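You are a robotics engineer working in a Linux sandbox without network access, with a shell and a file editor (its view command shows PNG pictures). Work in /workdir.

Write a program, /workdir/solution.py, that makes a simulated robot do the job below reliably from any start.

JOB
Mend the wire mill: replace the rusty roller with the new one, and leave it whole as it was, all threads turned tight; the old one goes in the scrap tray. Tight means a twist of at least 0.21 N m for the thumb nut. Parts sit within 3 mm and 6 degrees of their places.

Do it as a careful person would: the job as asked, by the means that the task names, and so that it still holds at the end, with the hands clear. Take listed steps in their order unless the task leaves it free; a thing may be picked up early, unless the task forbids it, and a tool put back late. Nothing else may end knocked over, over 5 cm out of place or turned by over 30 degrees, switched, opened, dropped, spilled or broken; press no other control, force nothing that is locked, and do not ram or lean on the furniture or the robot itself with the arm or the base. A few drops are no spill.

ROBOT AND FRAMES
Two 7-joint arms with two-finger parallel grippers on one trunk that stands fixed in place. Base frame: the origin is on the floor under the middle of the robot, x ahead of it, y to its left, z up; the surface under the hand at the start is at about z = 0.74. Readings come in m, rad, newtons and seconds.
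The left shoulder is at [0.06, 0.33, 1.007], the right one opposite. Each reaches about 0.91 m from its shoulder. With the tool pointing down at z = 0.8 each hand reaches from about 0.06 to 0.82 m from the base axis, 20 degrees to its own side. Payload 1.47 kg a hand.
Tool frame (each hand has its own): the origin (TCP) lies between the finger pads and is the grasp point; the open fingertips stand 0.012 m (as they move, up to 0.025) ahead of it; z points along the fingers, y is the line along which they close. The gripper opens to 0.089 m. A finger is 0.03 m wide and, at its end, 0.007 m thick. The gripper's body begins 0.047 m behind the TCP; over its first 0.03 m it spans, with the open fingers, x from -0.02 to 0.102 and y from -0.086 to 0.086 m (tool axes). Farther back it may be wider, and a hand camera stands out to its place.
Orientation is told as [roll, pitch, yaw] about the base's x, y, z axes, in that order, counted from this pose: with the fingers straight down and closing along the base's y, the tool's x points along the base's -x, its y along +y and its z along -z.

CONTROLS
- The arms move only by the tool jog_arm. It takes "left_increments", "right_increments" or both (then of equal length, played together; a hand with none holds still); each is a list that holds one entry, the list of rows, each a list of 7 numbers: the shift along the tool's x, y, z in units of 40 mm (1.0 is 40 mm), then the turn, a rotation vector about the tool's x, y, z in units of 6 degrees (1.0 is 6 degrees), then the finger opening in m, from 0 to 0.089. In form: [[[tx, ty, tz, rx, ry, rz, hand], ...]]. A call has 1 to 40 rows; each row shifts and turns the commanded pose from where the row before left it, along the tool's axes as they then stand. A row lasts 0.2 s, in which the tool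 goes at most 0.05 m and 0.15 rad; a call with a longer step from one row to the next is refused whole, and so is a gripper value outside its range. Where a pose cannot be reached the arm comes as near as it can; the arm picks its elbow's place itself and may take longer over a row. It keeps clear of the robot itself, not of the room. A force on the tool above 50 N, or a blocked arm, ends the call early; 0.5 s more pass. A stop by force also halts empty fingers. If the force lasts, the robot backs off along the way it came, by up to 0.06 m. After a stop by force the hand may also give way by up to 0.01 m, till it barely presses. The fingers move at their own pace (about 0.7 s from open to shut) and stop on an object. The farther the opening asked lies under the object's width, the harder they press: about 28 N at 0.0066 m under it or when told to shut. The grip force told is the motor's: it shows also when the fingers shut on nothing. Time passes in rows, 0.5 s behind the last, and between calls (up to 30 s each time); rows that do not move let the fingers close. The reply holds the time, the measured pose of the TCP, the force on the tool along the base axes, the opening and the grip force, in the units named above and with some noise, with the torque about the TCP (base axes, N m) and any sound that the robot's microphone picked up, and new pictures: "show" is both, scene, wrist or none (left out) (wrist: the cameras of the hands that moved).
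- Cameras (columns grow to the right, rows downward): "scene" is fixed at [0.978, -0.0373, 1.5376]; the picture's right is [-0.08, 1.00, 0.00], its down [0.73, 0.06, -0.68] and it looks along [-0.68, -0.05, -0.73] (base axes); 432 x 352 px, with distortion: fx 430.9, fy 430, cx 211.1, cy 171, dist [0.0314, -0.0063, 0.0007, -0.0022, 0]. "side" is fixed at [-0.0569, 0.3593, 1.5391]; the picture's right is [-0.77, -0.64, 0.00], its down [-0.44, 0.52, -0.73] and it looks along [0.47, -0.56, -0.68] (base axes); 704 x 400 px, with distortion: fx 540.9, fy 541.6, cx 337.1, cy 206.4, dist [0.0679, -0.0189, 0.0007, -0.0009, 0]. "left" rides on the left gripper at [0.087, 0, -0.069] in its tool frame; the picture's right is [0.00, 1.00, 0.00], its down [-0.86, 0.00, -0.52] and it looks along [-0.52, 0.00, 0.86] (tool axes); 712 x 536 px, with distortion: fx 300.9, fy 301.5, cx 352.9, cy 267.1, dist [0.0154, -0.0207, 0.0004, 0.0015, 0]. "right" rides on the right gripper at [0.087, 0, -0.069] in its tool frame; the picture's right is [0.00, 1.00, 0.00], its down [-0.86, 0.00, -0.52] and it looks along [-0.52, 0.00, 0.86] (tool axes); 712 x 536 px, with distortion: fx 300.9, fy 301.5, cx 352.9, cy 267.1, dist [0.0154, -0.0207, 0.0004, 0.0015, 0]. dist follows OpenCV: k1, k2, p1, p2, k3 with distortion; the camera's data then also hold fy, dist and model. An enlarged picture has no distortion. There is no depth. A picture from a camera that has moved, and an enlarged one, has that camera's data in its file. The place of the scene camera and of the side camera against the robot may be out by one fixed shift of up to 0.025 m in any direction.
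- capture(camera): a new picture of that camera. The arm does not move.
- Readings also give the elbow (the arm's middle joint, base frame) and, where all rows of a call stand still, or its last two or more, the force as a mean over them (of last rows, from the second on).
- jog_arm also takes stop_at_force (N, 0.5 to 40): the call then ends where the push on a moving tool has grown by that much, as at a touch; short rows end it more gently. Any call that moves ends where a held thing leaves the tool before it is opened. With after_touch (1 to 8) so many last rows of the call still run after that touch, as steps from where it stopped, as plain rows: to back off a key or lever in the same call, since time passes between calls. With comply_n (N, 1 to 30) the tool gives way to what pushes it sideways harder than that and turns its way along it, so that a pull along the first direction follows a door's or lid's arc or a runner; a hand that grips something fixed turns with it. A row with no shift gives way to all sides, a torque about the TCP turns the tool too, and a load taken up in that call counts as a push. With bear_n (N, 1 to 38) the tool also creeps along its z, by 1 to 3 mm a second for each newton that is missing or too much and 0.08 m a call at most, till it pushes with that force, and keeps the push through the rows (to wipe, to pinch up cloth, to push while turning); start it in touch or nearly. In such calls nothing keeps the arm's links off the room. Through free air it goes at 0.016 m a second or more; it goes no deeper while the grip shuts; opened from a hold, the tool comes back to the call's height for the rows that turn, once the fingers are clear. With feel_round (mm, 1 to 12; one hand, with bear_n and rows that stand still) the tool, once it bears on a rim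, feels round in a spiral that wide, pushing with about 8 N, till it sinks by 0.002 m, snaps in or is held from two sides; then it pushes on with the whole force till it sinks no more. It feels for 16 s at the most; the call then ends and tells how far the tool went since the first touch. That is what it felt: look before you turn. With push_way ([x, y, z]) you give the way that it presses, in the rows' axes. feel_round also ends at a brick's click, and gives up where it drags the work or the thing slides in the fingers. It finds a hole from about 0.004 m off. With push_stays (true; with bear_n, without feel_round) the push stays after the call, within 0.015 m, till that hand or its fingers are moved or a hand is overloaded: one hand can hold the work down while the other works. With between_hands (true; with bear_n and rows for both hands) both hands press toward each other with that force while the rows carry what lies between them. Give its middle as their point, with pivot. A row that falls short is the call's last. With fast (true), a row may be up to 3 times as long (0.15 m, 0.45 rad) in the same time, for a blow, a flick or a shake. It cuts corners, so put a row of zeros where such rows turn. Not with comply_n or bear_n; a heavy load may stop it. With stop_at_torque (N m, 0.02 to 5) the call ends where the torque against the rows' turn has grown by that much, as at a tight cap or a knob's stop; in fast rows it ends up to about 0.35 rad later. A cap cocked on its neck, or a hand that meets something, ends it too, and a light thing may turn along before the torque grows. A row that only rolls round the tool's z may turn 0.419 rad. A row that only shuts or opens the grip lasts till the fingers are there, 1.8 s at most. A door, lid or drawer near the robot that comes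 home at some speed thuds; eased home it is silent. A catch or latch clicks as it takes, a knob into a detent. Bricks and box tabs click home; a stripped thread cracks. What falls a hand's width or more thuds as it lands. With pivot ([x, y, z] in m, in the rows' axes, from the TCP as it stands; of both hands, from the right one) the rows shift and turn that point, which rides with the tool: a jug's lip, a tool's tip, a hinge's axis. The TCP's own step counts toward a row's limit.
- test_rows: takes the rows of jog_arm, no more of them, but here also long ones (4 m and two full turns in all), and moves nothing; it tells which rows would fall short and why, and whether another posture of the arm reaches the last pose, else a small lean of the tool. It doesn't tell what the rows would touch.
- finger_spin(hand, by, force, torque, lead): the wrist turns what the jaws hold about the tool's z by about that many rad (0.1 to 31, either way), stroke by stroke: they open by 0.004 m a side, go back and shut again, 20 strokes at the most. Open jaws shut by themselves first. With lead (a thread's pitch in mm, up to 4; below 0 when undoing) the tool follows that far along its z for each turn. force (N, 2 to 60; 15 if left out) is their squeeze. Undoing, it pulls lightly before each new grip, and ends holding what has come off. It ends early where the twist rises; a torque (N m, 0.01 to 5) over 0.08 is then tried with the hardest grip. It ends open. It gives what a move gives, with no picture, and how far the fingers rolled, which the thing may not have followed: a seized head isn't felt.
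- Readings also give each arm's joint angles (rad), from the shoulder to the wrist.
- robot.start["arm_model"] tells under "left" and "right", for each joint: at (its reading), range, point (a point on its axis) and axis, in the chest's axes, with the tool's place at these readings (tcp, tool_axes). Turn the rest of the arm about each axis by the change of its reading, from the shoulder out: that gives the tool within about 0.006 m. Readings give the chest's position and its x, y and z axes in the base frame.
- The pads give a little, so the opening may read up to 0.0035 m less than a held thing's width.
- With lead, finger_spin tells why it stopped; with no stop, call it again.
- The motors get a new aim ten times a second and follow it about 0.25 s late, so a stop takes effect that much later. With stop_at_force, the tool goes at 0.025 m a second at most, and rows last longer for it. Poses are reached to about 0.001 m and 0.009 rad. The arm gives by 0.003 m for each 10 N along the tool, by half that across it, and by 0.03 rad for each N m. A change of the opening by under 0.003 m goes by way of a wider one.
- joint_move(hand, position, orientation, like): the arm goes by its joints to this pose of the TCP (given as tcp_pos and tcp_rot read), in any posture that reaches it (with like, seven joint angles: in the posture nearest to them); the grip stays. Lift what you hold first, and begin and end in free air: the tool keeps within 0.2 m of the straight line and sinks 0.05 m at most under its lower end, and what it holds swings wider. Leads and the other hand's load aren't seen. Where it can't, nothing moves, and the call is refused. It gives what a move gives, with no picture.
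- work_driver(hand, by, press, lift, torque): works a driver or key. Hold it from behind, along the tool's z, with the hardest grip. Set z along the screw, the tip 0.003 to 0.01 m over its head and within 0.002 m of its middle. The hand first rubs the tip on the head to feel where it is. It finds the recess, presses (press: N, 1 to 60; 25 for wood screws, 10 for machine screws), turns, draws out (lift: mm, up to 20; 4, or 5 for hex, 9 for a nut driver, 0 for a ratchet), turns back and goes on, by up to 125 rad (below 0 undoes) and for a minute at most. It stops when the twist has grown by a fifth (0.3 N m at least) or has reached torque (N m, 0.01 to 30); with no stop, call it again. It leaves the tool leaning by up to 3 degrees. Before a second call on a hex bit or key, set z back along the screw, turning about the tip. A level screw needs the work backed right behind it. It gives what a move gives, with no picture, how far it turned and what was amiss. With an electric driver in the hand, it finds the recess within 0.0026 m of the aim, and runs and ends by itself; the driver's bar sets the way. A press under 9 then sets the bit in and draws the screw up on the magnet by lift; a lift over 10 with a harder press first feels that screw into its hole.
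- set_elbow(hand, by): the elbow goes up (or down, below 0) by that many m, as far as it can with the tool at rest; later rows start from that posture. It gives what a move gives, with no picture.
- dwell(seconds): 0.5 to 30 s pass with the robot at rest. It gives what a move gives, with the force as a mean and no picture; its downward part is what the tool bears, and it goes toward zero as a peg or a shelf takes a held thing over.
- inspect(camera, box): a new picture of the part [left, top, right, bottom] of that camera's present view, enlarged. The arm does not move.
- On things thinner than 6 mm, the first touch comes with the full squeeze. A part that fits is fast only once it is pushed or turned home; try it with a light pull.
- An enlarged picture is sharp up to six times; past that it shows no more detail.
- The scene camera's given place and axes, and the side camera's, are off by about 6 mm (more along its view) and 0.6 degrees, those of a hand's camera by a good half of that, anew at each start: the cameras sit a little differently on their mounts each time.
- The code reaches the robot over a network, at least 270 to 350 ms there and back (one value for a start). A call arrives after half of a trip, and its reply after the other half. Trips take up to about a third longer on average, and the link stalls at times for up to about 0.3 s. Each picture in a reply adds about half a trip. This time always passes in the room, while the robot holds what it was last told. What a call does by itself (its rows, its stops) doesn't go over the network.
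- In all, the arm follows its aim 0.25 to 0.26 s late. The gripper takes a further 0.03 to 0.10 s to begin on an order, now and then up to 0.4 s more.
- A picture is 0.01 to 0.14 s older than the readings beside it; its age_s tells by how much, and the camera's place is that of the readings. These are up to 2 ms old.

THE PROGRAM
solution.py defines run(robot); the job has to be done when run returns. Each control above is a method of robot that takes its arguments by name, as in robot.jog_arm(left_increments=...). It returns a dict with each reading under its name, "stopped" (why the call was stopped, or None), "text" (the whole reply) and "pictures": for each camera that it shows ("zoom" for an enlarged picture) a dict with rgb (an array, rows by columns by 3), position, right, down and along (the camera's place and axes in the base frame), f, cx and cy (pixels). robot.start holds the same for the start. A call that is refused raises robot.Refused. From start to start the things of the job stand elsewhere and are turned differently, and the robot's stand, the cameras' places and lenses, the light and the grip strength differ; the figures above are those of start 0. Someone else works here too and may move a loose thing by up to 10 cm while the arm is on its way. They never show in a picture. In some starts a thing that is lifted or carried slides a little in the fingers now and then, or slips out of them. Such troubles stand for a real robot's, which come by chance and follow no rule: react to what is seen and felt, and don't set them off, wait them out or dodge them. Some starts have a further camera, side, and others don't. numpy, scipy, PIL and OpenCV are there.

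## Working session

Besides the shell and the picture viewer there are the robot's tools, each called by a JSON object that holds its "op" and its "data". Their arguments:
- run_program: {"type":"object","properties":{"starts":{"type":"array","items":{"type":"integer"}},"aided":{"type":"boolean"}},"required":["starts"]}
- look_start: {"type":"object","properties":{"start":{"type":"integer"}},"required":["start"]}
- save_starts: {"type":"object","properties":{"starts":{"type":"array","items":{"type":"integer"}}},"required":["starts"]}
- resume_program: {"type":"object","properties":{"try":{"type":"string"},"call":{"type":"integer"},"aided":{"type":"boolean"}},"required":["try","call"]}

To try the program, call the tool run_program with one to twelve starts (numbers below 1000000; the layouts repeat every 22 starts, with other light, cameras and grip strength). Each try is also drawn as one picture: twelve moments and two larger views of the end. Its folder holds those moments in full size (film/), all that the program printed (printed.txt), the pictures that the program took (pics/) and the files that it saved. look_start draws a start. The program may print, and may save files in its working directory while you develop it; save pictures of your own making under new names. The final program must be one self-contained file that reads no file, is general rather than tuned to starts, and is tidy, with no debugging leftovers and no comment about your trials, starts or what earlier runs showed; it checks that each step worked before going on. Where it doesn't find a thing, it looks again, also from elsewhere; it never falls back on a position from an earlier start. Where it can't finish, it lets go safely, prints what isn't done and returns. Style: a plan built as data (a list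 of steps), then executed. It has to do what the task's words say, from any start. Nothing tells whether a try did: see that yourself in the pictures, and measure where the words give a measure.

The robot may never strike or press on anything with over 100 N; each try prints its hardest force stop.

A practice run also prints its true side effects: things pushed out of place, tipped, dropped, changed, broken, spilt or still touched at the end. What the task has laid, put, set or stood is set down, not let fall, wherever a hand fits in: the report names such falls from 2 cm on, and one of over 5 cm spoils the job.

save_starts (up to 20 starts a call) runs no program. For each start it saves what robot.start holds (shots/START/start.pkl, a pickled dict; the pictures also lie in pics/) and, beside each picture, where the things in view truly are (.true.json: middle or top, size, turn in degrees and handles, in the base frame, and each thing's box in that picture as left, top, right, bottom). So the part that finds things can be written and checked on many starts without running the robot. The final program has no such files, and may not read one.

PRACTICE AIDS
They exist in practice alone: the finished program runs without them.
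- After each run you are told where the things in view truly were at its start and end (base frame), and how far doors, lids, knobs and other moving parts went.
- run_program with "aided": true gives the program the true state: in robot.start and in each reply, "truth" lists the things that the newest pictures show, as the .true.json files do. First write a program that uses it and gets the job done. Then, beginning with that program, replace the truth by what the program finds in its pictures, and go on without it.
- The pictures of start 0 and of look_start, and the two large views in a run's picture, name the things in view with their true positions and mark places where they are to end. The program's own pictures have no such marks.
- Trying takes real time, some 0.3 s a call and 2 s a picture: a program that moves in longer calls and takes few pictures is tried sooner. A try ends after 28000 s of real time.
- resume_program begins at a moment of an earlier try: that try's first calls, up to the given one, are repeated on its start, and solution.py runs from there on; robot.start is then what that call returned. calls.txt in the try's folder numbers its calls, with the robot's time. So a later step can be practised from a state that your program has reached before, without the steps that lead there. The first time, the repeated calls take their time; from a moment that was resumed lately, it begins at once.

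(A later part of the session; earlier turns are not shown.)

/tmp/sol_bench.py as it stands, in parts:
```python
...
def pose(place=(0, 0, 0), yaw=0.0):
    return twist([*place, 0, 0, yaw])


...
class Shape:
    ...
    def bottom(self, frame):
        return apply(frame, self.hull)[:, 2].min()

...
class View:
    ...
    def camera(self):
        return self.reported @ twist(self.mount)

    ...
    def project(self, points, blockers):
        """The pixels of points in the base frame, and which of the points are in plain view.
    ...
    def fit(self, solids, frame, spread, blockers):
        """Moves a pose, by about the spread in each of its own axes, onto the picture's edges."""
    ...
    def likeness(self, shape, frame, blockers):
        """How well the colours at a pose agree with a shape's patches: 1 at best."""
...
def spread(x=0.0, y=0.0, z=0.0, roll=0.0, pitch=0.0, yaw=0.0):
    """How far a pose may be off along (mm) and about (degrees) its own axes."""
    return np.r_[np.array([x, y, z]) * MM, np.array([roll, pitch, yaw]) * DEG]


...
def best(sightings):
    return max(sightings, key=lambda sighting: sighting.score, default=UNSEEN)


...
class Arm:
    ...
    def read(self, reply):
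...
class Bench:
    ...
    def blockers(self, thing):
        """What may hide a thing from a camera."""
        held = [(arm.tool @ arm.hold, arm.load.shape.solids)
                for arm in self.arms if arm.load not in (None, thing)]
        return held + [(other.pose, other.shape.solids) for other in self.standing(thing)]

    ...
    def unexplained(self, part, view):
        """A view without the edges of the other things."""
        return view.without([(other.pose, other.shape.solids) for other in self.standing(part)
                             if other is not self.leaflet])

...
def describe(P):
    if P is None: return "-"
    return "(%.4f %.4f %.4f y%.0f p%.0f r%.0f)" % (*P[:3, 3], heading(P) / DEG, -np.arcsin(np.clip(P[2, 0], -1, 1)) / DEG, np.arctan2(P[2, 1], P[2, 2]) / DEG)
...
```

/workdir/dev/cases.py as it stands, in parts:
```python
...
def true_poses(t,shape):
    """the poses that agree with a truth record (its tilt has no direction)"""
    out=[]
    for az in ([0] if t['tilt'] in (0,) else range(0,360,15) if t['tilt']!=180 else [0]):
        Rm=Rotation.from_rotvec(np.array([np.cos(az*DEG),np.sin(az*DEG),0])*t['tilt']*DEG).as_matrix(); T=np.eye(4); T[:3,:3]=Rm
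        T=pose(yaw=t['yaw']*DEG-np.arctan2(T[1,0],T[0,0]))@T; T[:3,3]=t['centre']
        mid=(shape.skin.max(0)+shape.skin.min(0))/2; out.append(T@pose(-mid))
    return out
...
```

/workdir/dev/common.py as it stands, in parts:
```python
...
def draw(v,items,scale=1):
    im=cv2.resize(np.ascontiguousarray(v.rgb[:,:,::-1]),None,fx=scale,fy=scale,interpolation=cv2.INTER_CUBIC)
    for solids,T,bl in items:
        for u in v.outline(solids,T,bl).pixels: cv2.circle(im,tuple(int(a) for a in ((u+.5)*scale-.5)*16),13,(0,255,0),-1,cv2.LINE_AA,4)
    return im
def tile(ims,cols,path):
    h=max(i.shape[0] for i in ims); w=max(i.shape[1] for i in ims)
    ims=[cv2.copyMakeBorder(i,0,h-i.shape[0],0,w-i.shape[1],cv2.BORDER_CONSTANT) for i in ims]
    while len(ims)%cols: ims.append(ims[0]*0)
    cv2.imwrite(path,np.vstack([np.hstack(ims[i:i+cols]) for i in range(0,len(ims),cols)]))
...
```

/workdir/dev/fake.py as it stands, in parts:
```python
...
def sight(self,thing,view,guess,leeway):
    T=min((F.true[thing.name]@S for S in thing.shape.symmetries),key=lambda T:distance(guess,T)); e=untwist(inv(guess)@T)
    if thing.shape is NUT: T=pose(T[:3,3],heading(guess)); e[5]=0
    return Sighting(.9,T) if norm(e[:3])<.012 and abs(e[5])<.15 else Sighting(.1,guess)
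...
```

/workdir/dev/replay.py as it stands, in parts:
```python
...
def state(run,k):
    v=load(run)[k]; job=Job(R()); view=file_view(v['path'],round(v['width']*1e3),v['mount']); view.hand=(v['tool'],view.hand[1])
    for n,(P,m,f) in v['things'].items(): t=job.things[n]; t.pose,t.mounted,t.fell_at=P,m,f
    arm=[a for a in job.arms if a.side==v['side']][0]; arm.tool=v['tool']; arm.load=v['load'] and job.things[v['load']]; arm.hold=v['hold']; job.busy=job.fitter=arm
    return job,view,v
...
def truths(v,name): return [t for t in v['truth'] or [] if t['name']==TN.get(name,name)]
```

{"op": "run_program", "data": {"starts": [22,23,24,25,26,27,28,29], "aided": true}}

```text
start 22: the program ran to its end; ended at 897 s after 396 calls; force stops 0; side effects: none; picture: runs/024_start22/film.png
truly, at the start (base frame, m): new roller middle [0.517, 0.158, 0.755], turned -16.0 degrees; grooved roller middle [0.47, -0.075, 0.846], turned -90.0 degrees; mill bridge middle [0.47, -0.07, 0.869], turned -90.0 degrees; thumb nut middle [0.47, 0.009, 0.885], turned -90.0 degrees; thumb nut middle [0.47, -0.149, 0.885], turned -90.0 degrees; rusty roller middle [0.47, -0.075, 0.815], turned -90.0 degrees; scrap top [0.341, -0.032, 0.744], turned -92.0 degrees; scrap tray middle [0.341, -0.032, 0.752], turned -92.0 degrees; wire mill leaflet middle [0.698, -0.12, 0.873], turned -71.0 degrees
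truly, at the end (base frame, m): new roller middle [0.47, -0.074, 0.815], turned -90.0 degrees; grooved roller middle [0.47, -0.074, 0.845], turned -90.0 degrees; mill bridge middle [0.47, -0.07, 0.868], turned 89.0 degrees; thumb nut middle [0.47, 0.009, 0.885], turned 15.0 degrees; thumb nut middle [0.47, -0.149, 0.885], turned 155.0 degrees; rusty roller middle [0.34, -0.036, 0.759], turned -92.0 degrees; scrap top [0.341, -0.032, 0.744], turned -92.0 degrees
Could not take out the grooved roller: the grooved roller slipped out of the right hand.
Could not screw on the crank-side nut: the crank-side nut slipped out of the right hand.
The other nut bears 0.35 N m.
The crank-side nut bears 0.36 N m.
The mill is mended.
sim time 896.7 calls 396 cpu 85

start 23: the program ran to its end; ended at 879 s after 394 calls; force stops 0; side effects: none; picture: runs/024_start23/film.png
truly, at the start (base frame, m): new roller middle [0.525, 0.26, 0.755], turned -5.0 degrees; grooved roller middle [0.632, 0.103, 0.846], turned -45.0 degrees; mill bridge middle [0.629, 0.106, 0.869], turned -45.0 degrees; thumb nut middle [0.573, 0.162, 0.885], turned -45.0 degrees; thumb nut middle [0.685, 0.05, 0.885], turned -45.0 degrees; rusty roller middle [0.632, 0.103, 0.815], turned -45.0 degrees; scrap top [0.693, -0.148, 0.744], turned -45.0 degrees
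truly, at the end (base frame, m): new roller middle [0.632, 0.104, 0.815], turned -45.0 degrees; grooved roller middle [0.632, 0.104, 0.845], turned -45.0 degrees; mill bridge middle [0.629, 0.107, 0.868], turned -45.0 degrees; thumb nut middle [0.573, 0.162, 0.885], turned -136.0 degrees; thumb nut middle [0.685, 0.05, 0.885], turned 22.0 degrees; rusty roller middle [0.696, -0.152, 0.759], turned -45.0 degrees; scrap top [0.693, -0.148, 0.744], turned -45.0 degrees
Could not unscrew the crank-side nut: the crank-side nut slipped out of the left hand.
Could not unscrew the crank-side nut: the left arm fell short of its aim.
Could not unscrew the other nut: the other nut slipped out of the left hand.
The other nut bears 0.36 N m.
The crank-side nut bears 0.34 N m.
The mill is mended.
sim time 878.6 calls 394 cpu 75

start 24: the program ran to its end; ended at 861 s after 390 calls; force stops 0; side effects: none; picture: runs/024_start24/film.png
truly, at the start (base frame, m): new roller middle [0.503, -0.147, 0.755], turned 40.0 degrees; grooved roller middle [0.52, -0.325, 0.846], turned -90.0 degrees; mill bridge middle [0.52, -0.32, 0.869], turned -90.0 degrees; thumb nut middle [0.52, -0.241, 0.885], turned -90.0 degrees; thumb nut middle [0.52, -0.399, 0.885], turned -90.0 degrees; rusty roller middle [0.52, -0.325, 0.815], turned -90.0 degrees; scrap top [0.385, -0.545, 0.744], turned -90.0 degrees; scrap tray middle [0.385, -0.545, 0.752], turned -90.0 degrees; wire mill leaflet middle [0.709, -0.43, 0.873], turned -96.0 degrees
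truly, at the end (base frame, m): new roller middle [0.52, -0.325, 0.815], turned -90.0 degrees; grooved roller middle [0.52, -0.325, 0.845], turned -90.0 degrees; mill bridge middle [0.521, -0.32, 0.868], turned -90.0 degrees; thumb nut middle [0.52, -0.241, 0.885], turned -3.0 degrees; thumb nut middle [0.52, -0.399, 0.885], turned 159.0 degrees; rusty roller middle [0.378, -0.547, 0.759], turned 90.0 degrees; scrap top [0.377, -0.551, 0.744], turned -90.0 degrees; scrap tray middle [0.377, -0.551, 0.752], turned -90.0 degrees
Could not take out the grooved roller: the grooved roller slipped out of the right hand.
Could not lay the rusty roller in the scrap tray: the rusty roller slipped out of the right hand.
The other nut bears 0.46 N m.
The crank-side nut bears 0.41 N m.
The mill is mended.
sim time 860.5 calls 390 cpu 89

start 25: the program ran to its end; ended at 973 s after 415 calls; force stops 1, the hardest at 54 N; side effects: none; picture: runs/024_start25/film.png
truly, at the start (base frame, m): new roller middle [0.637, -0.032, 0.755], turned -87.0 degrees; grooved roller middle [0.52, 0.075, 0.846], turned -90.0 degrees; mill bridge middle [0.52, 0.08, 0.869], turned -90.0 degrees; thumb nut middle [0.52, 0.159, 0.885], turned -90.0 degrees; thumb nut middle [0.52, 0.001, 0.885], turned -90.0 degrees; rusty roller middle [0.52, 0.075, 0.815], turned -90.0 degrees; scrap top [0.385, -0.145, 0.744], turned -90.0 degrees; scrap tray middle [0.385, -0.145, 0.752], turned -90.0 degrees; wire mill leaflet middle [0.775, -0.015, 0.873], turned -91.0 degrees
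truly, at the end (base frame, m): new roller middle [0.52, 0.075, 0.815], turned -90.0 degrees; grooved roller middle [0.52, 0.075, 0.845], turned -90.0 degrees; mill bridge middle [0.52, 0.079, 0.868], turned -90.0 degrees; thumb nut middle [0.52, 0.159, 0.885], turned 109.0 degrees; thumb nut middle [0.52, 0.001, 0.885], turned 8.0 degrees; rusty roller middle [0.384, -0.142, 0.759], turned 89.0 degrees; scrap top [0.385, -0.145, 0.744], turned -90.0 degrees
Could not unscrew the crank-side nut: the crank-side nut slipped out of the left hand.
Could not lay the rusty roller in the scrap tray: the rusty roller slipped out of the left hand.
Could not lay the rusty roller in the scrap tray: the left arm was stopped: stopped in row 10 (left hand): the force on the tool passed its limit at 54 N (the readings are from after the stop); the commanded pose is now the measured one.
Could not lay the rusty roller in the scrap tray: the right arm fell short of its aim.
The other nut bears 0.34 N m.
The crank-side nut bears 0.41 N m.
The mill is mended.
sim time 972.4 calls 415 cpu 139

start 26: the program ran to its end; ended at 332 s after 110 calls; force stops 0; side effects: none; picture: runs/024_start26/film.png
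truly, at the start (base frame, m): new roller middle [0.398, 0.191, 0.755], turned -128.0 degrees; grooved roller middle [0.52, 0.075, 0.846], turned -90.0 degrees; mill bridge middle [0.52, 0.08, 0.869], turned -90.0 degrees; thumb nut middle [0.52, 0.159, 0.885], turned -90.0 degrees; thumb nut middle [0.52, 0.001, 0.885], turned -90.0 degrees; rusty roller middle [0.52, 0.075, 0.815], turned -90.0 degrees; scrap top [0.385, -0.145, 0.744], turned -90.0 degrees; scrap tray middle [0.385, -0.145, 0.752], turned -90.0 degrees
truly, at the end (base frame, m): new roller middle [0.398, 0.191, 0.755], turned -128.0 degrees; grooved roller middle [0.52, 0.076, 0.846], turned -90.0 degrees; mill bridge middle [0.52, 0.08, 0.869], turned -90.0 degrees; thumb nut middle [0.639, 0.302, 0.748], turned 100.0 degrees; thumb nut middle [0.608, 0.093, 0.748], turned -33.0 degrees; rusty roller middle [0.52, 0.076, 0.815], turned -90.0 degrees; scrap top [0.385, -0.145, 0.744], turned -90.0 degrees
Could not unscrew the crank-side nut: the crank-side nut slipped out of the left hand.
Could not unscrew the other nut: the other nut slipped out of the left hand.
Could not unscrew the other nut: no hand can get at the other nut.
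Could not unscrew the other nut: no hand can get at the other nut.
Could not unscrew the other nut: no hand can get at the other nut.
Could not unscrew the other nut: no hand can get at the other nut.
Could not unscrew the other nut: no hand can get at the other nut.
Could not unscrew the other nut: no hand can get at the other nut.
Could not unscrew the other nut: no hand can get at the other nut.
Not done: unscrew the other nut; lift off the bridge; take out the grooved roller; lay the rusty roller in the scrap tray; put in the new roller; put back the grooved roller; put back the bridge; screw on the crank-side nut; screw on the other nut; tighten the other nut; tighten the crank-side nut.
sim time 331.6 calls 110 cpu 115

start 27: the program ran to its end; ended at 1909 s after 582 calls; force stops 0; side effects: none; picture: runs/024_start27/film.png
truly, at the start (base frame, m): new roller middle [0.307, 0.202, 0.755], turned 69.0 degrees; grooved roller middle [0.632, 0.103, 0.846], turned -45.0 degrees; mill bridge middle [0.629, 0.106, 0.869], turned -45.0 degrees; thumb nut middle [0.573, 0.162, 0.885], turned -45.0 degrees; thumb nut middle [0.685, 0.05, 0.885], turned -45.0 degrees; rusty roller middle [0.632, 0.103, 0.815], turned -45.0 degrees; scrap top [0.693, -0.148, 0.744], turned -45.0 degrees
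truly, at the end (base frame, m): new roller middle [0.633, 0.103, 0.815], turned -45.0 degrees; grooved roller middle [0.567, -0.005, 0.755], turned 90.0 degrees; mill bridge middle [0.579, 0.256, 0.748], turned 0.0 degrees; thumb nut middle [0.463, 0.128, 0.748], turned 147.0 degrees; thumb nut middle [0.748, 0.149, 0.748], turned 63.0 degrees; rusty roller middle [0.698, -0.152, 0.759], turned -45.0 degrees; scrap top [0.693, -0.148, 0.744], turned -45.0 degrees
Could not unscrew the other nut: the other nut slipped out of the left hand.
Could not take out the grooved roller: the grooved roller slipped out of the left hand.
Could not lay the rusty roller in the scrap tray: the fingers met something on their way to the rusty roller.
Could not put back the grooved roller: the grooved roller is not to be caught.
Could not put back the grooved roller: the grooved roller is not to be caught.
CAPPED
sim time 1909.2 calls 582 cpu 331

start 28: the program ran to its end; ended at 1803 s after 422 calls; force stops 0; side effects: wm upper on the floor; wm nut was dropped, not set down; wm upper was dropped, not set down; picture: runs/024_start28/film.png
truly, at the start (base frame, m): new roller middle [0.539, 0.078, 0.755], turned -89.0 degrees; grooved roller middle [0.668, 0.138, 0.846], turned -45.0 degrees; mill bridge middle [0.665, 0.142, 0.869], turned -45.0 degrees; thumb nut middle [0.609, 0.197, 0.885], turned -45.0 degrees; thumb nut middle [0.721, 0.086, 0.885], turned -45.0 degrees; rusty roller middle [0.668, 0.138, 0.815], turned -45.0 degrees; scrap top [0.728, -0.113, 0.744], turned -45.0 degrees
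truly, at the end (base frame, m): new roller middle [0.667, 0.139, 0.815], turned -45.0 degrees; grooved roller middle [0.432, 0.634, 0.018], turned 10.0 degrees; mill bridge middle [0.478, 0.195, 0.748], turned -90.0 degrees; thumb nut middle [0.366, 0.086, 0.755], turned 32.0 degrees; thumb nut middle [0.55, 0.29, 0.748], turned 88.0 degrees; rusty roller middle [0.726, -0.111, 0.759], turned 135.0 degrees; scrap top [0.728, -0.113, 0.744], turned -45.0 degrees
Could not unscrew the other nut: the other nut slipped out of the left hand.
Could not unscrew the other nut: the other nut is back in its seat.
Could not unscrew the other nut: the other nut slipped out of the left hand.
Could not take out the grooved roller: the grooved roller slipped out of the left hand.
Could not take out the grooved roller: the grooved roller is not to be seen.
Could not take out the grooved roller: the grooved roller is not to be seen.
Could not put back the grooved roller: the right arm fell short of its aim.
Could not put back the grooved roller: the right arm fell short of its aim.
Could not put back the grooved roller: the right arm fell short of its aim.
Could not put back the grooved roller: the right arm fell short of its aim.
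Could not put back the grooved roller: the right arm fell short of its aim.
CAPPED
sim time 1802.2 calls 422 cpu 605

start 29: the program ran to its end; ended at 559 s after 237 calls; force stops 0; side effects: none; picture: runs/024_start29/film.png
truly, at the start (base frame, m): new roller middle [0.453, 0.266, 0.755], turned -20.0 degrees; grooved roller middle [0.668, 0.138, 0.846], turned -45.0 degrees; mill bridge middle [0.665, 0.141, 0.869], turned -45.0 degrees; thumb nut middle [0.609, 0.197, 0.885], turned -45.0 degrees; thumb nut middle [0.721, 0.086, 0.885], turned -45.0 degrees; rusty roller middle [0.668, 0.138, 0.815], turned -45.0 degrees; scrap top [0.561, 0.103, 0.744], turned 133.0 degrees
truly, at the end (base frame, m): new roller middle [0.43, 0.241, 0.755], turned -58.0 degrees; grooved roller middle [0.568, -0.065, 0.755], turned -45.0 degrees; mill bridge middle [0.404, 0.118, 0.748], turned -45.0 degrees; thumb nut middle [0.482, 0.334, 0.748], turned 91.0 degrees; thumb nut middle [0.66, -0.049, 0.748], turned 76.0 degrees; rusty roller middle [0.567, 0.097, 0.759], turned -47.0 degrees; scrap top [0.561, 0.103, 0.744], turned 133.0 degrees; scrap tray middle [0.561, 0.103, 0.752], turned 133.0 degrees; wire mill leaflet middle [0.796, 0.274, 0.873], turned -38.0 degrees
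Could not put in the new roller: the new roller slipped out of the left hand.
Could not put in the new roller: the new roller slipped out of the left hand.
Could not put in the new roller: the new roller slipped out of the left hand.
Could not put in the new roller: the new roller slipped out of the left hand.
Could not put in the new roller: the new roller slipped out of the left hand.
Could not put in the new roller: the new roller slipped out of the left hand.
Could not put in the new roller: the new roller slipped out of the left hand.
Could not put in the new roller: the new roller slipped out of the left hand.
Could not put down what is in the hand: the new roller slipped out of the left hand.
Not done: put in the new roller; put back the grooved roller; put back the bridge; screw on the crank-side nut; screw on the other nut; tighten the other nut; tighten the crank-side nut.
Could not withdraw the hand: the new roller slipped out of the left hand.
sim time 558.3 calls 237 cpu 98
```

```bash
cd /workdir; cat /tmp/pb.out; cat > dev/lg.sh <<'E'
#!/bin/bash
# lg.sh run pattern before after
grep -v "  sight\|settle" runs/$1/log.txt | sed 's/np.float64//g;s/np.True_/True/;s/np.False_/False/;s/  */ /g' | grep -m${5:-1} -B$3 -A$4 "$2" | cut -c1-${W:-230}
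E
chmod +x dev/lg.sh; dev/lg.sh 024_start29 TROUBLE 12 12
```

```text
      2 FAIL       3 held     195 ok 
 372.7 #160 jog l 1 [0.4517, 0.2676, 0.8475] [ -0.1 -0.2 160.3] F [0.2, 0.4, 0.2] Tz -0.01 w 0.0472 0.1 q [ 0.12 -0.05 0.04 2.48 0. 0.72 -0.18] 
 372.7 #161 view left 17
 372.7 #161 way new roller ('left', 'cost -0.01', True, (0.047), '(0.4494 0.2672 0.7718 y160 p0 r0)')
 375.3 #162 jog l 1 [0.4485, 0.2687, 0.8474] [ -0.1 -0.2 160.3] F [0.4, 0.5, -1.1] Tz -0.01 w 0.0472 0.1 q [ 0.11 -0.06 0.04 2.49 0. 0.72 -0.19] 
 376.4 #163 jog l 1 [0.4482, 0.2678, 0.8474] [ -0.1 -0.2 160.3] F [0.1, 0.4, -0.1] Tz 0.01 w 0.0472 0.0 q [ 0.12 -0.06 0.04 2.49 0. 0.72 -0.18] 
 380.5 #164 jog l 16 {'stop_at_force': 5} [0.451, 0.2668, 0.7722] [ -0.2 0.3 160.3] F [-0.2, 1.1, 0.0] Tz -0.02 w 0.0472 0.0 q [ 0.12 0.15 0.04 2.52 -0.02 0.46 -0.17] 
 381.6 #165 jog l 1 [0.4487, 0.2669, 0.7721] [ 0. -0.2 160.3] F [1.0, -1.3, 0.2] Tz 0.01 w 0.0472 0.1 q [ 0.12 0.14 0.04 2.52 -0.02 0.48 -0.17] 
 382.7 #166 jog l 1 [0.4495, 0.2669, 0.7718] [ 0.2 0.3 160.3] F [-0.7, 0.4, 0.2] Tz -0.02 w 0.0472 0.1 q [ 0.11 0.14 0.05 2.53 -0. 0.46 -0.18] 
 384.2 #167 jog l 1 [0.4494, 0.2671, 0.7717] [ 0.2 0.2 160.4] F [-0.1, 0.9, -0.2] Tz 0.0 w 0.0295 25.1 q [ 0.11 0.14 0.04 2.53 -0. 0.46 -0.18] 
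 384.2 #167 travel left lack 0.0000 rows 13 top 0.932 [32. 37. 41. 37.] [ 0.635 -0.303 0.901 2.66 ]
 384.2 #167 DROPPED new roller [0.5511, 0.2172, 0.9311]
 388.5 #168 jog l 17 [0.5511, 0.2172, 0.9311] [ 0.1 0.2 148.9] F [-0.5, 0.1, 0.1] Tz -0.01 w 0.0204 0.1 q [ 0.14 0.14 0.09 1.97 -0.01 1.02 -0.31] heard: thud
 388.5 #168 TROUBLE put in the new roller the new roller slipped out of the left hand
 388.5 #168 ===== put in the new roller
 389.8 #169 jog l 1 [0.5511, 0.2172, 0.9312] [ 0.1 0.2 148.9] F [-0.3, -0.6, -0.1] Tz -0.02 w 0.0414 0.0 q [ 0.14 0.14 0.09 1.97 -0.01 1.02 -0.31] 
 391.6 #170 jog l 5 [0.5504, 0.2183, 1.006] [ 0.1 0.2 148.8] F [1.0, -0.7, 0.3] Tz 0.05 w 0.0414 0.1 q [ 0.14 0.09 0.09 1.83 -0. 1.23 -0.32] 
 391.6 #170 search new roller 0.00 -
 391.6 #170 travel left lack 0.0000 rows 13 top 1.050 [47. 48. 53. 85.] [ 0.504 -0.226 1.05 1.396]
 395.2 #171 jog l 13 [0.5522, 0.2171, 1.0504] [ 0. -0.1 67.1] F [0.0, -0.1, -0.2] Tz 0.04 w 0.0414 0.0 q [ 0.09 0.09 0.14 1.7 -0.01 1.36 -1.73] 
 395.2 #172 truth new roller (0.561, 0.305, 0.755) -33.0 110
 395.2 #172 truth thumb nut (0.482, 0.334, 0.748) 91.0 0
 395.2 #172 truth wire mill leaflet (0.796, 0.274, 0.873) -38.0 0
 395.2 #172 view left 18
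 395.2 #172 search other nut 1.02 (0.4836 0.3335 0.7510 y20 p-0 r-0)
 395.2 #172 fallen new roller still 0.80 free 0.79 (0.5585 0.3070 0.7550 y-33 p0 r-73) (0.5587 0.3069 0.7549 y-33 p0 r-73)
```

```bash
cd /workdir && grep -v "  sight\|settle\| jog " runs/024_start27/log.txt | sed 's/np.float64//g;s/np.True_/True/;s/np.False_/False/;s/  */ /g' | grep -m1 -A150 "TROUBLE take out the grooved" | grep -v "view\|travel" | cut -c1-200 | head -64
```

```text
 321.8 #134 TROUBLE take out the grooved roller the grooved roller slipped out of the left hand
 321.8 #134 ===== take out the grooved roller
 324.8 #136 search grooved roller 0.00 -
 329.6 #138 truth grooved roller (0.509, 0.017, 0.755) -37.0 110
 329.6 #138 search crank-side nut 0.00 -
 329.6 #138 fallen grooved roller still 0.48 free 0.65 (0.5158 0.0072 0.7541 y142 p-0 r-73) (0.5081 0.0098 0.7868 y137 p36 r82)
 329.6 #138 fallen grooved roller still 0.37 free 0.34 (0.5245 0.0004 0.7553 y140 p-1 r78) (0.5149 0.0076 0.7539 y142 p1 r40)
 329.6 #138 search grooved roller 0.65 (0.5039 0.0178 0.7554 y-41 p-1 r-77)
 348.3 #140 search bridge 0.00 -
 348.3 #140 search crank-side nut 0.00 -
 348.3 #140 fallen grooved roller still 0.31 free 0.11 (0.5178 0.0106 0.7553 y-39 p-0 r-0) (0.5119 0.0225 0.7869 y153 p22 r18)
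 348.3 #140 search grooved roller 0.69 (0.5045 0.0196 0.7553 y-37 p-0 r0)
 348.3 #140 ===== lay the rusty roller in the scrap tray
 348.3 #140 way rusty roller ('left', 'cost 4.41', False, (0.047), '(0.6291 0.1071 0.8317 y135 p-0 r-0)')
 364.1 #143 way rusty roller ('left', 'cost 3.41', False, (0.047), '(0.6291 0.1071 0.8317 y135 p-0 r-0)')
 375.5 #148 spot rusty roller (-0.1850 -0.1550 0.0153 y-30 p0 r-0) (0.3886 0.1284 0.7716 y105 p-0 r0)
 381.1 #150 truth rusty roller (0.391, 0.124, 0.796) -75.0 0
 381.1 #150 hold rusty roller 0.84 [ 0.86 0.609 16.157 -0.264 -0.139 -179.782]
 387.3 #153 lowered True (0.3886 0.1288 0.7554 y-75 p0 r0) 0.1
 390.3 #156 truth rusty roller (0.39, 0.125, 0.755) -75.0 0
 390.3 #156 way rusty roller ('right', 'cost 2.28', True, (0.047), '(0.3886 0.1302 0.7718 y-75 p0 r0)')
 407.8 #161 way rusty roller ('right', 'cost 0.28', True, (0.047), '(0.3878 0.1280 0.7718 y-74 p-0 r0)')
 415.1 #164 TROUBLE lay the rusty roller in the scrap tray the fingers met something on their way to the rusty roller
 415.1 #164 ===== lay the rusty roller in the scrap tray
 415.1 #164 way rusty roller ('right', 'cost 1.56', True, (0.047), '(0.3878 0.1280 0.7718 y106 p-0 r0)')
 422.1 #166 truth rusty roller (0.366, 0.079, 0.755) -76.0 0
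 422.1 #166 search rusty roller 0.86 (0.3657 0.0843 0.7551 y-75 p-0 r0)
 422.1 #166 way rusty roller ('right', 'cost 1.56', True, (0.047), '(0.3657 0.0843 0.7718 y105 p0 r0)')
 428.6 #169 way rusty roller ('right', 'cost 0.56', True, (0.047), '(0.3654 0.0843 0.7718 y105 p-0 r0)')
 442.8 #174 truth rusty roller (0.695, -0.148, 0.812) -45.0 0
 442.8 #174 hold rusty roller 0.80 [ -0.167 -1.354 17.247 -1.404 0.54 179.91 ]
 450.4 #177 lowered True (0.6943 -0.1468 0.7592 y-45 p0 r0) -0.1
 454.3 #180 truth rusty roller (0.698, -0.152, 0.759) -45.0 0
 454.3 #180 ===== put in the new roller
 454.3 #180 way new roller ('left', 'cost 2.15', True, (0.047), '(0.3060 0.1992 0.7718 y-111 p0 r0)')
 468.4 #185 way new roller ('left', 'cost 0.15', True, (0.047), '(0.3044 0.1990 0.7718 y-111 p0 r0)')
 486.4 #195 truth new roller (0.631, 0.105, 0.884) -45.0 0
 486.4 #195 hold new roller 0.80 [ -1.645 0.544 17.305 0.575 0.774 -179.924]
 501.0 #203 put in [ 0.64 0.981 -3.377 0.033 0.435 0.135]
 504.4 #205 truth new roller (0.633, 0.103, 0.877) -45.0 4
 504.4 #205 hold new roller 0.75 [ -1.424 0.624 23.379 -0.105 -6.825 179.838]
 521.0 #215 put in [ 1.252 0.717 0.323 -0.351 0.168 -0.075]
 527.2 #219 truth new roller (0.633, 0.103, 0.815) -45.0 0
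 527.2 #219 ===== put back the grooved roller
 527.2 #219 way grooved roller ('left', 'cost 0.87', True, (0.047), '(0.5045 0.0196 0.7718 y143 p-0 r-0)')
 532.0 #222 way grooved roller ('left', 'cost 6.45', False, (0.047), '(0.5068 0.0233 0.7706 y143 p-0 r12)')
 535.2 #224 way grooved roller ('left', 'cost 5.24', False, (0.047), '(0.5052 0.0218 0.7703 y143 p0 r8)')
 548.6 #233 truth grooved roller (0.508, 0.017, 0.76) -37.0 110
 548.6 #233 hold grooved roller 0.72 [ 0.014 0.787 16.665 -2.339 92.581 154.138]
 548.6 #233 spot grooved roller (-0.0350 -0.1400 0.0181 y7 p0 r-20) (0.4986 0.0247 0.7710 y142 p1 r-42)
 552.9 #235 truth grooved roller (0.51, 0.028, 0.802) -38.0 159
 552.9 #235 hold grooved roller 0.72 [ 0.298 0.475 16.138 -0.652 92.725 153.814]
 559.6 #239 lowered True (0.5056 0.0326 0.7601 y-38 p0 r-20) 1.9
 563.9 #243 truth grooved roller (0.525, 0.048, 0.755) -38.0 83
 563.9 #243 fallen grooved roller still 0.43 free 0.50 (0.5136 0.0382 0.7577 y-39 p0 r-64) (0.5129 0.0188 0.7795 y-61 p-27 r134)
 563.9 #243 fallen grooved roller still 0.49 free 0.50 (0.5144 0.0420 0.7548 y-36 p1 r-74) (0.5144 0.0422 0.7548 y-37 p1 r-75)
 563.9 #243 fallen grooved roller still 0.32 free 0.50 (0.5228 0.0307 0.7551 y129 p0 r0) (0.5144 0.0414 0.7554 y-37 p1 r104)
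 563.9 #243 search grooved roller 0.50 (0.5144 0.0414 0.7554 y-37 p1 r104)
 583.8 #245 search bridge 0.57 (0.5788 0.2564 0.7500 y0 p-0 r0)
 583.8 #245 fallen grooved roller still 0.37 free 0.52 (0.5297 0.0363 0.7553 y134 p0 r-0) (0.5204 0.0363 0.7844 y-51 p-38 r107)
 583.8 #245 search grooved roller 0.66 (0.5199 0.0508 0.7546 y-39 p-0 r78)
 599.5 #247 search bridge 0.00 -
 599.5 #247 fallen grooved roller still 0.10 free 0.00 (0.5086 0.0620 0.7553 y-45 p0 r0) -
 599.5 #247 search grooved roller 0.66 (0.5208 0.0520 0.7548 y-38 p-0 r79)
```

```bash
cd /workdir && grep -v ' ok ' /tmp/p.log | cut -c1-200; grep -v "  sight\|settle" runs/024_start29/log.txt | sed 's/np.float64//g;s/np.True_/True/;s/np.False_/False/;s/  */ /g;s/ q \[.*\]//' | awk '$1>395' | grep -m2 -B16 -A5 TROUBLE | cut -c1-220
```

```text
54 FAIL L14 s1 crank-s (  44   80  11) lean   0 t 12 parks 0 drags 0 hard 1 cpu 39 no hand can get at the #
81 held L2 s4 grooved (  43    8 138) lean  40 t 0 parks 0 drags 0 hard 0 cpu 0
90 held L7 s6 new rol (   0    0 129) lean   0 t 0 parks 0 drags 0 hard 0 cpu 0
184 held L14 s10 other n ( -81    1 149) lean   0 t 0 parks 0 drags 0 hard 0 cpu 0
229 FAIL L1 s10 other n ( -68   36  20) lean 177 t 11 parks 0 drags 0 hard 3 cpu 64 no hand can get at the #
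 518.1 #219 travel left lack 0.0000 rows 12 top 1.051 [31. 42. 26. 37.] [ 0.385 -0.211 0.844 2.354]
 534.2 #220 jog l 18 [0.4365, 0.2522, 0.8437] [ 13.5 -0.3 123.2] F [0.6, 0.5, 0.1] Tz 0.0 w 0.0413 0.1 
 535.5 #221 jog l 1 [0.436, 0.2517, 0.8437] [ 14. -0.2 123. ] F [0.1, -0.3, 0.2] Tz 0.02 w 0.0473 0.1 
 535.5 #222 view left 29
 535.5 #222 way new roller ('left', 'cost 5.29', False, (0.047), '(0.4193 0.2391 0.7707 y125 p0 r8)')
 538.2 #223 jog l 1 [0.4273, 0.247, 0.8451] [ 7.9 -0.2 124.6] F [-0.8, -0.4, 0.5] Tz 0.0 w 0.0473 0.1 
 539.3 #224 jog l 1 [0.4289, 0.2451, 0.8441] [ 8. -0.2 124.6] F [1.2, -0.1, 0.9] Tz -0.01 w 0.0473 0.1 
 543.2 #225 jog l 15 {'stop_at_force': 5} [0.4189, 0.2382, 0.7725] [ 8.3 0.2 125.1] F [-0.1, -0.9, 0.2] Tz 0.01 w 0.0473 0.1 
 544.3 #226 jog l 1 [0.4194, 0.239, 0.7701] [ 8.1 -0.2 124.6] F [0.0, -0.5, -0.4] Tz 0.02 w 0.0473 0.1 
 545.7 #227 jog l 1 [0.4196, 0.239, 0.7703] [ 8. -0.1 124.6] F [-0.1, 0.3, 0.5] Tz 0.01 w 0.0296 25.2 
 545.7 #228 truth new roller (0.42, 0.235, 0.755) -55.0 109
 545.7 #228 view left 30
 545.7 #228 hold new roller 0.70 [ -2.421 -0.489 15.43 0.149 93.786 153.607]
 545.7 #228 spot new roller (-0.2450 -0.1250 0.0186 y5 p0 r-27) (0.4000 0.2169 0.7708 y140 p-0 r-36)
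 545.7 #228 travel left lack 0.0000 rows 9 top 0.813 [14. 17. 17. 21.] [ 0.358 -0.321 0.811 2.757]
 549.8 #229 jog l 10 [0.4092, 0.2278, 0.8103] [-12.6 -0.3 131.5] F [0.2, -0.8, 0.3] Tz -0.02 w 0.0199 0.0 stopped in row 7 (left hand): the held thing left the tool; the commanded pose is now the measured one
 549.8 #229 TROUBLE put in the new roller the new roller slipped out of the left hand
 549.8 #229 ===== put in the new roller
 550.8 #230 jog l 1 [0.4099, 0.2289, 0.8125] [-12.4 -0.4 131.8] F [0.9, -0.3, -0.4] Tz 0.03 w 0.0199 0.1 
 550.8 #230 TROUBLE put in the new roller the new roller slipped out of the left hand
 550.8 #230 ===== put in the new roller
 551.9 #231 jog l 1 [0.4102, 0.2289, 0.8149] [-12.4 -0.4 131.8] F [-0.8, -0.3, 0.6] Tz 0.0 w 0.0199 0.0 
 551.9 #231 TROUBLE put in the new roller the new roller slipped out of the left hand
 551.9 #231 ===== put in the new roller
 553.0 #232 jog l 1 [0.41, 0.2291, 0.8174] [-12.4 -0.4 131.8] F [0.1, -1.0, 0.2] Tz -0.01 w 0.0199 0.1 
```

```bash
cd /workdir && cat > dev/lg.sh <<'E'
#!/bin/bash
# lg.sh run from to [exclude]
grep -v "  sight\|settle\|${4:- jog \|travel\|view}" runs/$1/log.txt | sed 's/np.float64//g;s/np.True_/True/;s/np.False_/False/;s/  */ /g;s/ q \[.*\]//;s/ roller//g;s/\([ (-]\)0\./\1./g' | awk -v a=$2 -v b=$3 '$1>=a && $1<=b' | cut -c1-${W:-190}
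E
dev/lg.sh 024_start29 395.1 546
```

```text
 395.2 #172 truth new (.561, .305, .755) -33.0 110
 395.2 #172 truth thumb nut (.482, .334, .748) 91.0 0
 395.2 #172 truth wire mill leaflet (.796, .274, .873) -38.0 0
 395.2 #172 search other nut 1.02 (.4836 .3335 .7510 y20 p-0 r-0)
 395.2 #172 fallen new still .80 free .79 (.5585 .3070 .7550 y-33 p0 r-73) (.5587 .3069 .7549 y-33 p0 r-73)
 395.2 #172 fallen new still .39 free .51 (.6923 .2429 .7553 y-52 p0 r0) (.6816 .2356 .7841 y-18 p31 r119)
 395.2 #172 fallen new still .00 free .14 (.7203 .1904 .7553 y-153 p-0 r0) (.7152 .1872 .8748 y19 p29 r76)
 395.2 #172 search new .80 (.5585 .3070 .7550 y-33 p0 r-73)
 395.2 #172 way new ('left', 'cost 12.91', False, (.036), '(.5559 .3030 .7758 y147 p-0 r-17)')
 419.0 #175 fallen new still .79 free .78 (.5581 .3073 .7544 y-33 p0 r-70) (.5580 .3075 .7539 y-33 p1 r-70)
 419.0 #175 way new ('left', 'cost 13.39', False, (.036), '(.5516 .3051 .7762 y142 p14 r-20)')
 427.4 #177 fallen new still .86 free .87 (.5580 .3075 .7541 y-33 p0 r-71) (.5581 .3076 .7538 y-33 p1 r-70)
 427.4 #177 way new ('left', 'cost 12.41', False, (.04), '(.5432 .3110 .7759 y142 p14 r-20)')
 447.3 #187 truth new (.562, .307, .767) -31.0 103
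 447.3 #187 hold new .75 [ 4.576 -.634 25.668 -20.318 117.54 114.387]
 447.3 #187 spot new (-.2450 -.1250 .0150 y12 p0 r-107) (.3962 .2374 .7768 y152 p20 r16)
 452.8 #189 truth new (.407, .223, .795) -33.0 69
 452.8 #189 hold new .78 [ 4.914 -.545 26.367 -22.972 116.973 111.39 ]
 459.4 #192 lowered True (.4041 .2252 .7548 y-33 p-0 r-107) -.2
 463.8 #196 truth new (.405, .216, .755) -33.0 101
 463.8 #196 way new ('left', 'cost 7.52', False, (.047), '(.4043 .2217 .7735 y147 p-0 r20)')
 469.3 #199 way new ('left', 'cost 5.89', False, (.047), '(.4030 .2208 .7715 y147 p0 r15)')
 482.5 #208 truth new (.404, .215, .755) -33.0 105
 482.5 #208 hold new .70 [ -3.168 -.472 17.185 1.061 -89.026 -156.3 ]
 482.5 #208 spot new (-.2450 -.1250 .0181 y-4 p0 r-20) (.3978 .2160 .7712 y131 p1 r-39)
 487.5 #210 truth new (.408, .222, .798) -49.0 159
 487.5 #210 hold new .74 [ -3.339 -.637 16.992 .5 -90.655 -155.423]
 493.9 #213 lowered True (.4042 .2266 .7596 y-49 p0 r-20) 1.4
 498.1 #217 truth new (.42, .235, .755) -55.0 110
 498.1 #217 fallen new still .42 free .42 (.4088 .2285 .7552 y-54 p0 r0) (.4058 .2185 .7720 y-73 p-21 r98)
 498.1 #217 fallen new still .00 free .00 - -
 498.1 #217 fallen new still .14 free .40 (.6145 .2411 .7555 y-178 p-0 r-0) (.6078 .2531 .8130 y34 p12 r170)
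 498.1 #217 fallen new still .32 free .44 (.6116 .2637 .7582 y-167 p-1 r82) (.5962 .2498 .7776 y19 p21 r63)
 498.1 #217 search new .44 (.5962 .2498 .7776 y19 p21 r63)
 518.1 #219 fallen new still .55 free .52 (.4270 .2243 .7552 y123 p-0 r-0) (.4132 .2267 .7781 y-59 p-19 r11)
 518.1 #219 fallen new still .00 free .52 - (.6809 .1913 .8761 y-170 p-12 r89)
 518.1 #219 search new .76 (.4182 .2374 .7543 y-57 p0 r-74)
 518.1 #219 way new ('left', 'cost 6.64', False, (.047), '(.4215 .2395 .7710 y123 p0 r14)')
 535.5 #222 way new ('left', 'cost 5.29', False, (.047), '(.4193 .2391 .7707 y125 p0 r8)')
 545.7 #228 truth new (.42, .235, .755) -55.0 109
 545.7 #228 hold new .70 [ -2.421 -.489 15.43 .149 93.786 153.607]
 545.7 #228 spot new (-.2450 -.1250 .0186 y5 p0 r-27) (.4000 .2169 .7708 y140 p-0 r-36)
```

```bash
cd /workdir && grep " view " runs/024_start27/log.txt | awk '$1>325 && $1<620 {printf "%s:%s ",$1,$5}'; echo; cat > dev/show.py <<'E'
"""show.py run:view:name ... : crops round the true place, plain and with the best fit from the true pose"""
exec(open('/workdir/dev/cases.py').read())
ims=[]
for a in sys.argv[1:]:
    run,k,name=a.split(':'); job,view,v=state(run,int(k)); name=[n for n in job.things if n.startswith(name)][0]; part=job.things[name]
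    ts=truths(v,name); ref=part.pose[:2,3] if part.pose is not None else part.fell_at; t=min(ts,key=lambda t:norm(np.array(t['centre'][:2])-ref)); part.mounted=False
    un=job.unexplained(part,view); P=true_poses(t,part.shape); P=sorted(P,key=lambda T:abs(part.shape.bottom(T)-.74))[:4] if t['centre'][2]<.762 else P
    f=best([job.sight(part,un,T,spread(3,3,2,6,3,3)) for T in P]); e,_=un.fit(part.shape.solids,f.pose,spread(.5,.5,.5,1,1,1),job.blockers(part))
    print(a,t['centre'],t['yaw'],t['tilt'],'score %.2f edges %.2f colours %.2f'%(f.score,e,un.likeness(part.shape,f.pose,job.blockers(part))),describe(f.pose))
    c=view.project(np.array([t['centre']]),[])[0][0]; r=int(min(.085*300/norm(view.camera[:3,3]-t['centre']),170)); sc=190/r
    for im in (draw(view,[],sc),draw(view,[(part.shape.solids,f.pose,job.blockers(part))],sc)): ims.append(cv2.getRectSubPix(im,(380,380),tuple(map(float,(c+.5)*sc))))
tile(ims,4,'/workdir/v/a.png')
E
grep " view " runs/024_start29/log.txt | awk '$1>395 {printf "%s:%s ",$1,$5}'
```

```text
329.6:11 348.3:12 364.1:13 381.1:14 390.3:15 407.8:16 422.1:17 428.6:18 442.8:19 454.3:20 468.4:21 486.4:22 504.4:23 527.2:24 532.0:25 535.2:26 548.6:27 552.9:28 563.9:29 583.8:30 599.5:31 615.8:32 
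395.2:18 419.0:19 427.4:20 447.3:21 452.8:22 463.8:23 469.3:24 482.5:25 487.5:26 498.1:27 518.1:28 535.5:29 545.7:30 
```

```bash
cd /workdir && OMP_NUM_THREADS=1 python3 dev/show.py 024_start27:11:gro 024_start27:25:gro 024_start27:29:gro 024_start27:31:gro 024_start29:27:new 024_start29:29:new
```

```text
024_start27:11:gro [0.509, 0.017, 0.755] -37.0 110 score 0.71 edges 0.55 colours 0.62 (0.5048 0.0201 0.7546 y-37 p0 r113)
024_start27:25:gro [0.509, 0.017, 0.755] -37.0 110 score 0.79 edges 0.63 colours 0.67 (0.5047 0.0208 0.7542 y-37 p0 r109)
024_start27:29:gro [0.525, 0.048, 0.755] -38.0 83 score 0.79 edges 0.59 colours 0.81 (0.5208 0.0520 0.7551 y-38 p0 r83)
024_start27:31:gro [0.525, 0.048, 0.755] -38.0 83 score 0.67 edges 0.53 colours 0.60 (0.5219 0.0508 0.7539 y-37 p-14 r83)
024_start29:27:new [0.42, 0.235, 0.755] -55.0 110 score 0.72 edges 0.52 colours 0.78 (0.4183 0.2389 0.7539 y-55 p1 r110)
024_start29:29:new [0.42, 0.235, 0.755] -55.0 110 score 0.76 edges 0.59 colours 0.68 (0.4173 0.2377 0.7541 y-56 p0 r110)
```

View /workdir/v/a.png

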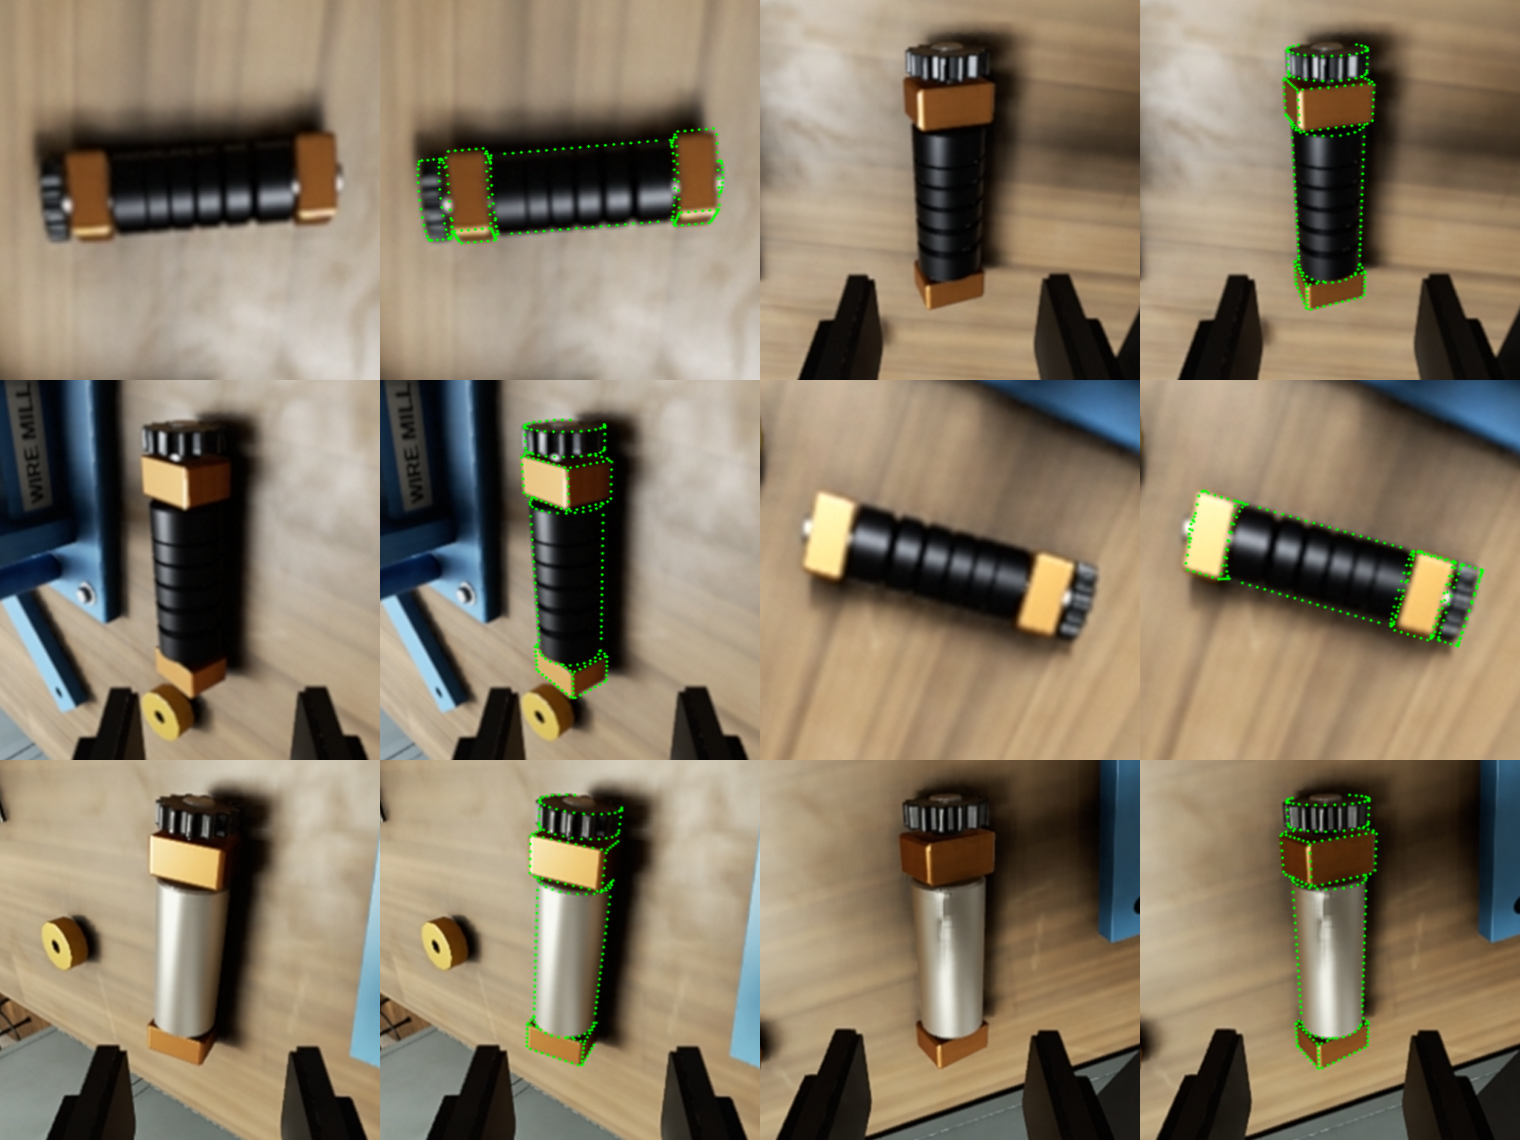

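```bash
cd /workdir && dev/lg.sh 024_start27 600 760 | grep -v fallen | head -24; echo; grep -n "TROUBLE" runs/024_start26/log.txt | head -3; dev/lg.sh 024_start26 150 400 | tail -32 | head -22
```

```text
 615.8 #250 way grooved ('left', 'cost 6.34', False, (.047), '(.5174 .0476 .7735 y142 p-0 r-20)')
 627.0 #257 truth grooved (.526, .05, .755) -38.0 77
 627.0 #257 hold grooved .71 [ .926 .683 20.811 .523 87.01 -157.295]
 627.0 #257 spot grooved (-.0500 -.1550 .0170 y97 p0 r10) (.4710 .0418 .7704 y-128 p0 r48)
 634.1 #259 truth grooved (.488, .034, .794) 51.0 9
 634.1 #259 hold grooved .73 [ .872 .694 23.498 1.23 86.943 -156.743]
 641.8 #263 lowered True (.4849 .0326 .7577 y52 p-0 r10) .6
 646.0 #267 truth grooved (.502, .024, .755) 54.0 70
 646.0 #267 way grooved ('left', 'cost 6.70', False, (.047), '(.5020 .0197 .7706 y53 p0 r11)')
 658.4 #270 way grooved ('left', 'cost 5.73', False, (.047), '(.5020 .0203 .7702 y54 p-0 r12)')
 671.5 #278 hold grooved .65 [ .269 .387 15.585 -59.484 -1.315 -.354]
 671.5 #278 spot grooved (-.0350 -.1550 .0181 y114 p0 r20) (.4860 .0262 .7704 y68 p1 r-39)
 677.1 #280 truth grooved (.496, .027, .798) 68.0 19
 677.1 #280 hold grooved .69 [ .25 .544 15.729 -57.349 -.99 -.405]
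 682.8 #283 lowered True (.4956 .0213 .7595 y69 p-0 r20) 1.3
 687.0 #287 truth grooved (.513, .021, .755) 69.0 93
 687.0 #287 way grooved ('left', 'cost 7.51', False, (.047), '(.5149 .0156 .7724 y68 p-0 r17)')
 695.2 #290 way grooved ('left', 'cost 6.89', False, (.047), '(.5158 .0162 .7728 y68 p-0 r18)')
 705.5 #296 truth grooved (.511, .021, .755) 68.0 89
 705.5 #296 hold grooved .63 [ 1.962 .554 19.006 107.162 -.183 .509]
 705.5 #296 spot grooved (-.0200 -.1550 .0186 y128 p-0 r-153) (.4925 .0153 .7723 y83 p0 r-46)
 711.2 #298 truth grooved (.506, .014, .799) 83.0 25
 711.2 #298 hold grooved .68 [ 1.956 .438 18.839 108.048 -.146 .782]
 717.3 #301 lowered True (.5063 .0126 .7586 y83 p-0 r-153) .1

133: 139.8 #50 TROUBLE unscrew the crank-side nut the crank-side nut slipped out of the left hand
306: 253.8 #100 TROUBLE unscrew the other nut the other nut slipped out of the left hand
567: 295.2 #109 TROUBLE unscrew the other nut no hand can get at the other nut
 256.8 #102 search other nut .00 -
 265.0 #104 truth thumb nut (.639, .302, .748) 100.0 0
 265.0 #104 fallen other nut still .67 free .89 (.6037 .0981 .7510 y15 p0 r0) (.6029 .0987 .7662 y15 p7 r178)
 265.0 #104 fallen other nut still .65 free .00 (.6033 .0991 .7552 y28 p0 r90) -
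 265.0 #104 search other nut .89 (.6029 .0987 .7662 y15 p7 r178)
 265.0 #104 way other nut ('left', 'cost 17.69', False, (.048), '(.6036 .1003 .7877 y154 p0 r6)')
 282.3 #107 fallen other nut still .38 free .92 (.5938 .0941 .7552 y126 p-0 r90) (.6126 .0920 .7589 y-59 p5 r-31)
 282.3 #107 way other nut None
 282.3 #107 drag other nut left cost 1.79 (.6126 .0920 .7963 y120 p-0 r0) [ .019 -.046 . ]
 295.2 #109 fallen other nut still .95 free .96 (.6092 .0924 .7510 y113 p0 r0) (.6091 .0924 .7508 y113 p0 r0)
 295.2 #109 way other nut None
 295.2 #109 TROUBLE unscrew the other nut no hand can get at the other nut
 295.2 #109 ===== unscrew the other nut
 295.2 #109 way other nut None
 295.2 #109 TROUBLE unscrew the other nut no hand can get at the other nut
 295.2 #109 ===== unscrew the other nut
 295.2 #109 way other nut None
 295.2 #109 TROUBLE unscrew the other nut no hand can get at the other nut
 295.2 #109 ===== unscrew the other nut
 295.2 #109 way other nut None
 295.2 #109 TROUBLE unscrew the other nut no hand can get at the other nut
 295.2 #109 ===== unscrew the other nut
```

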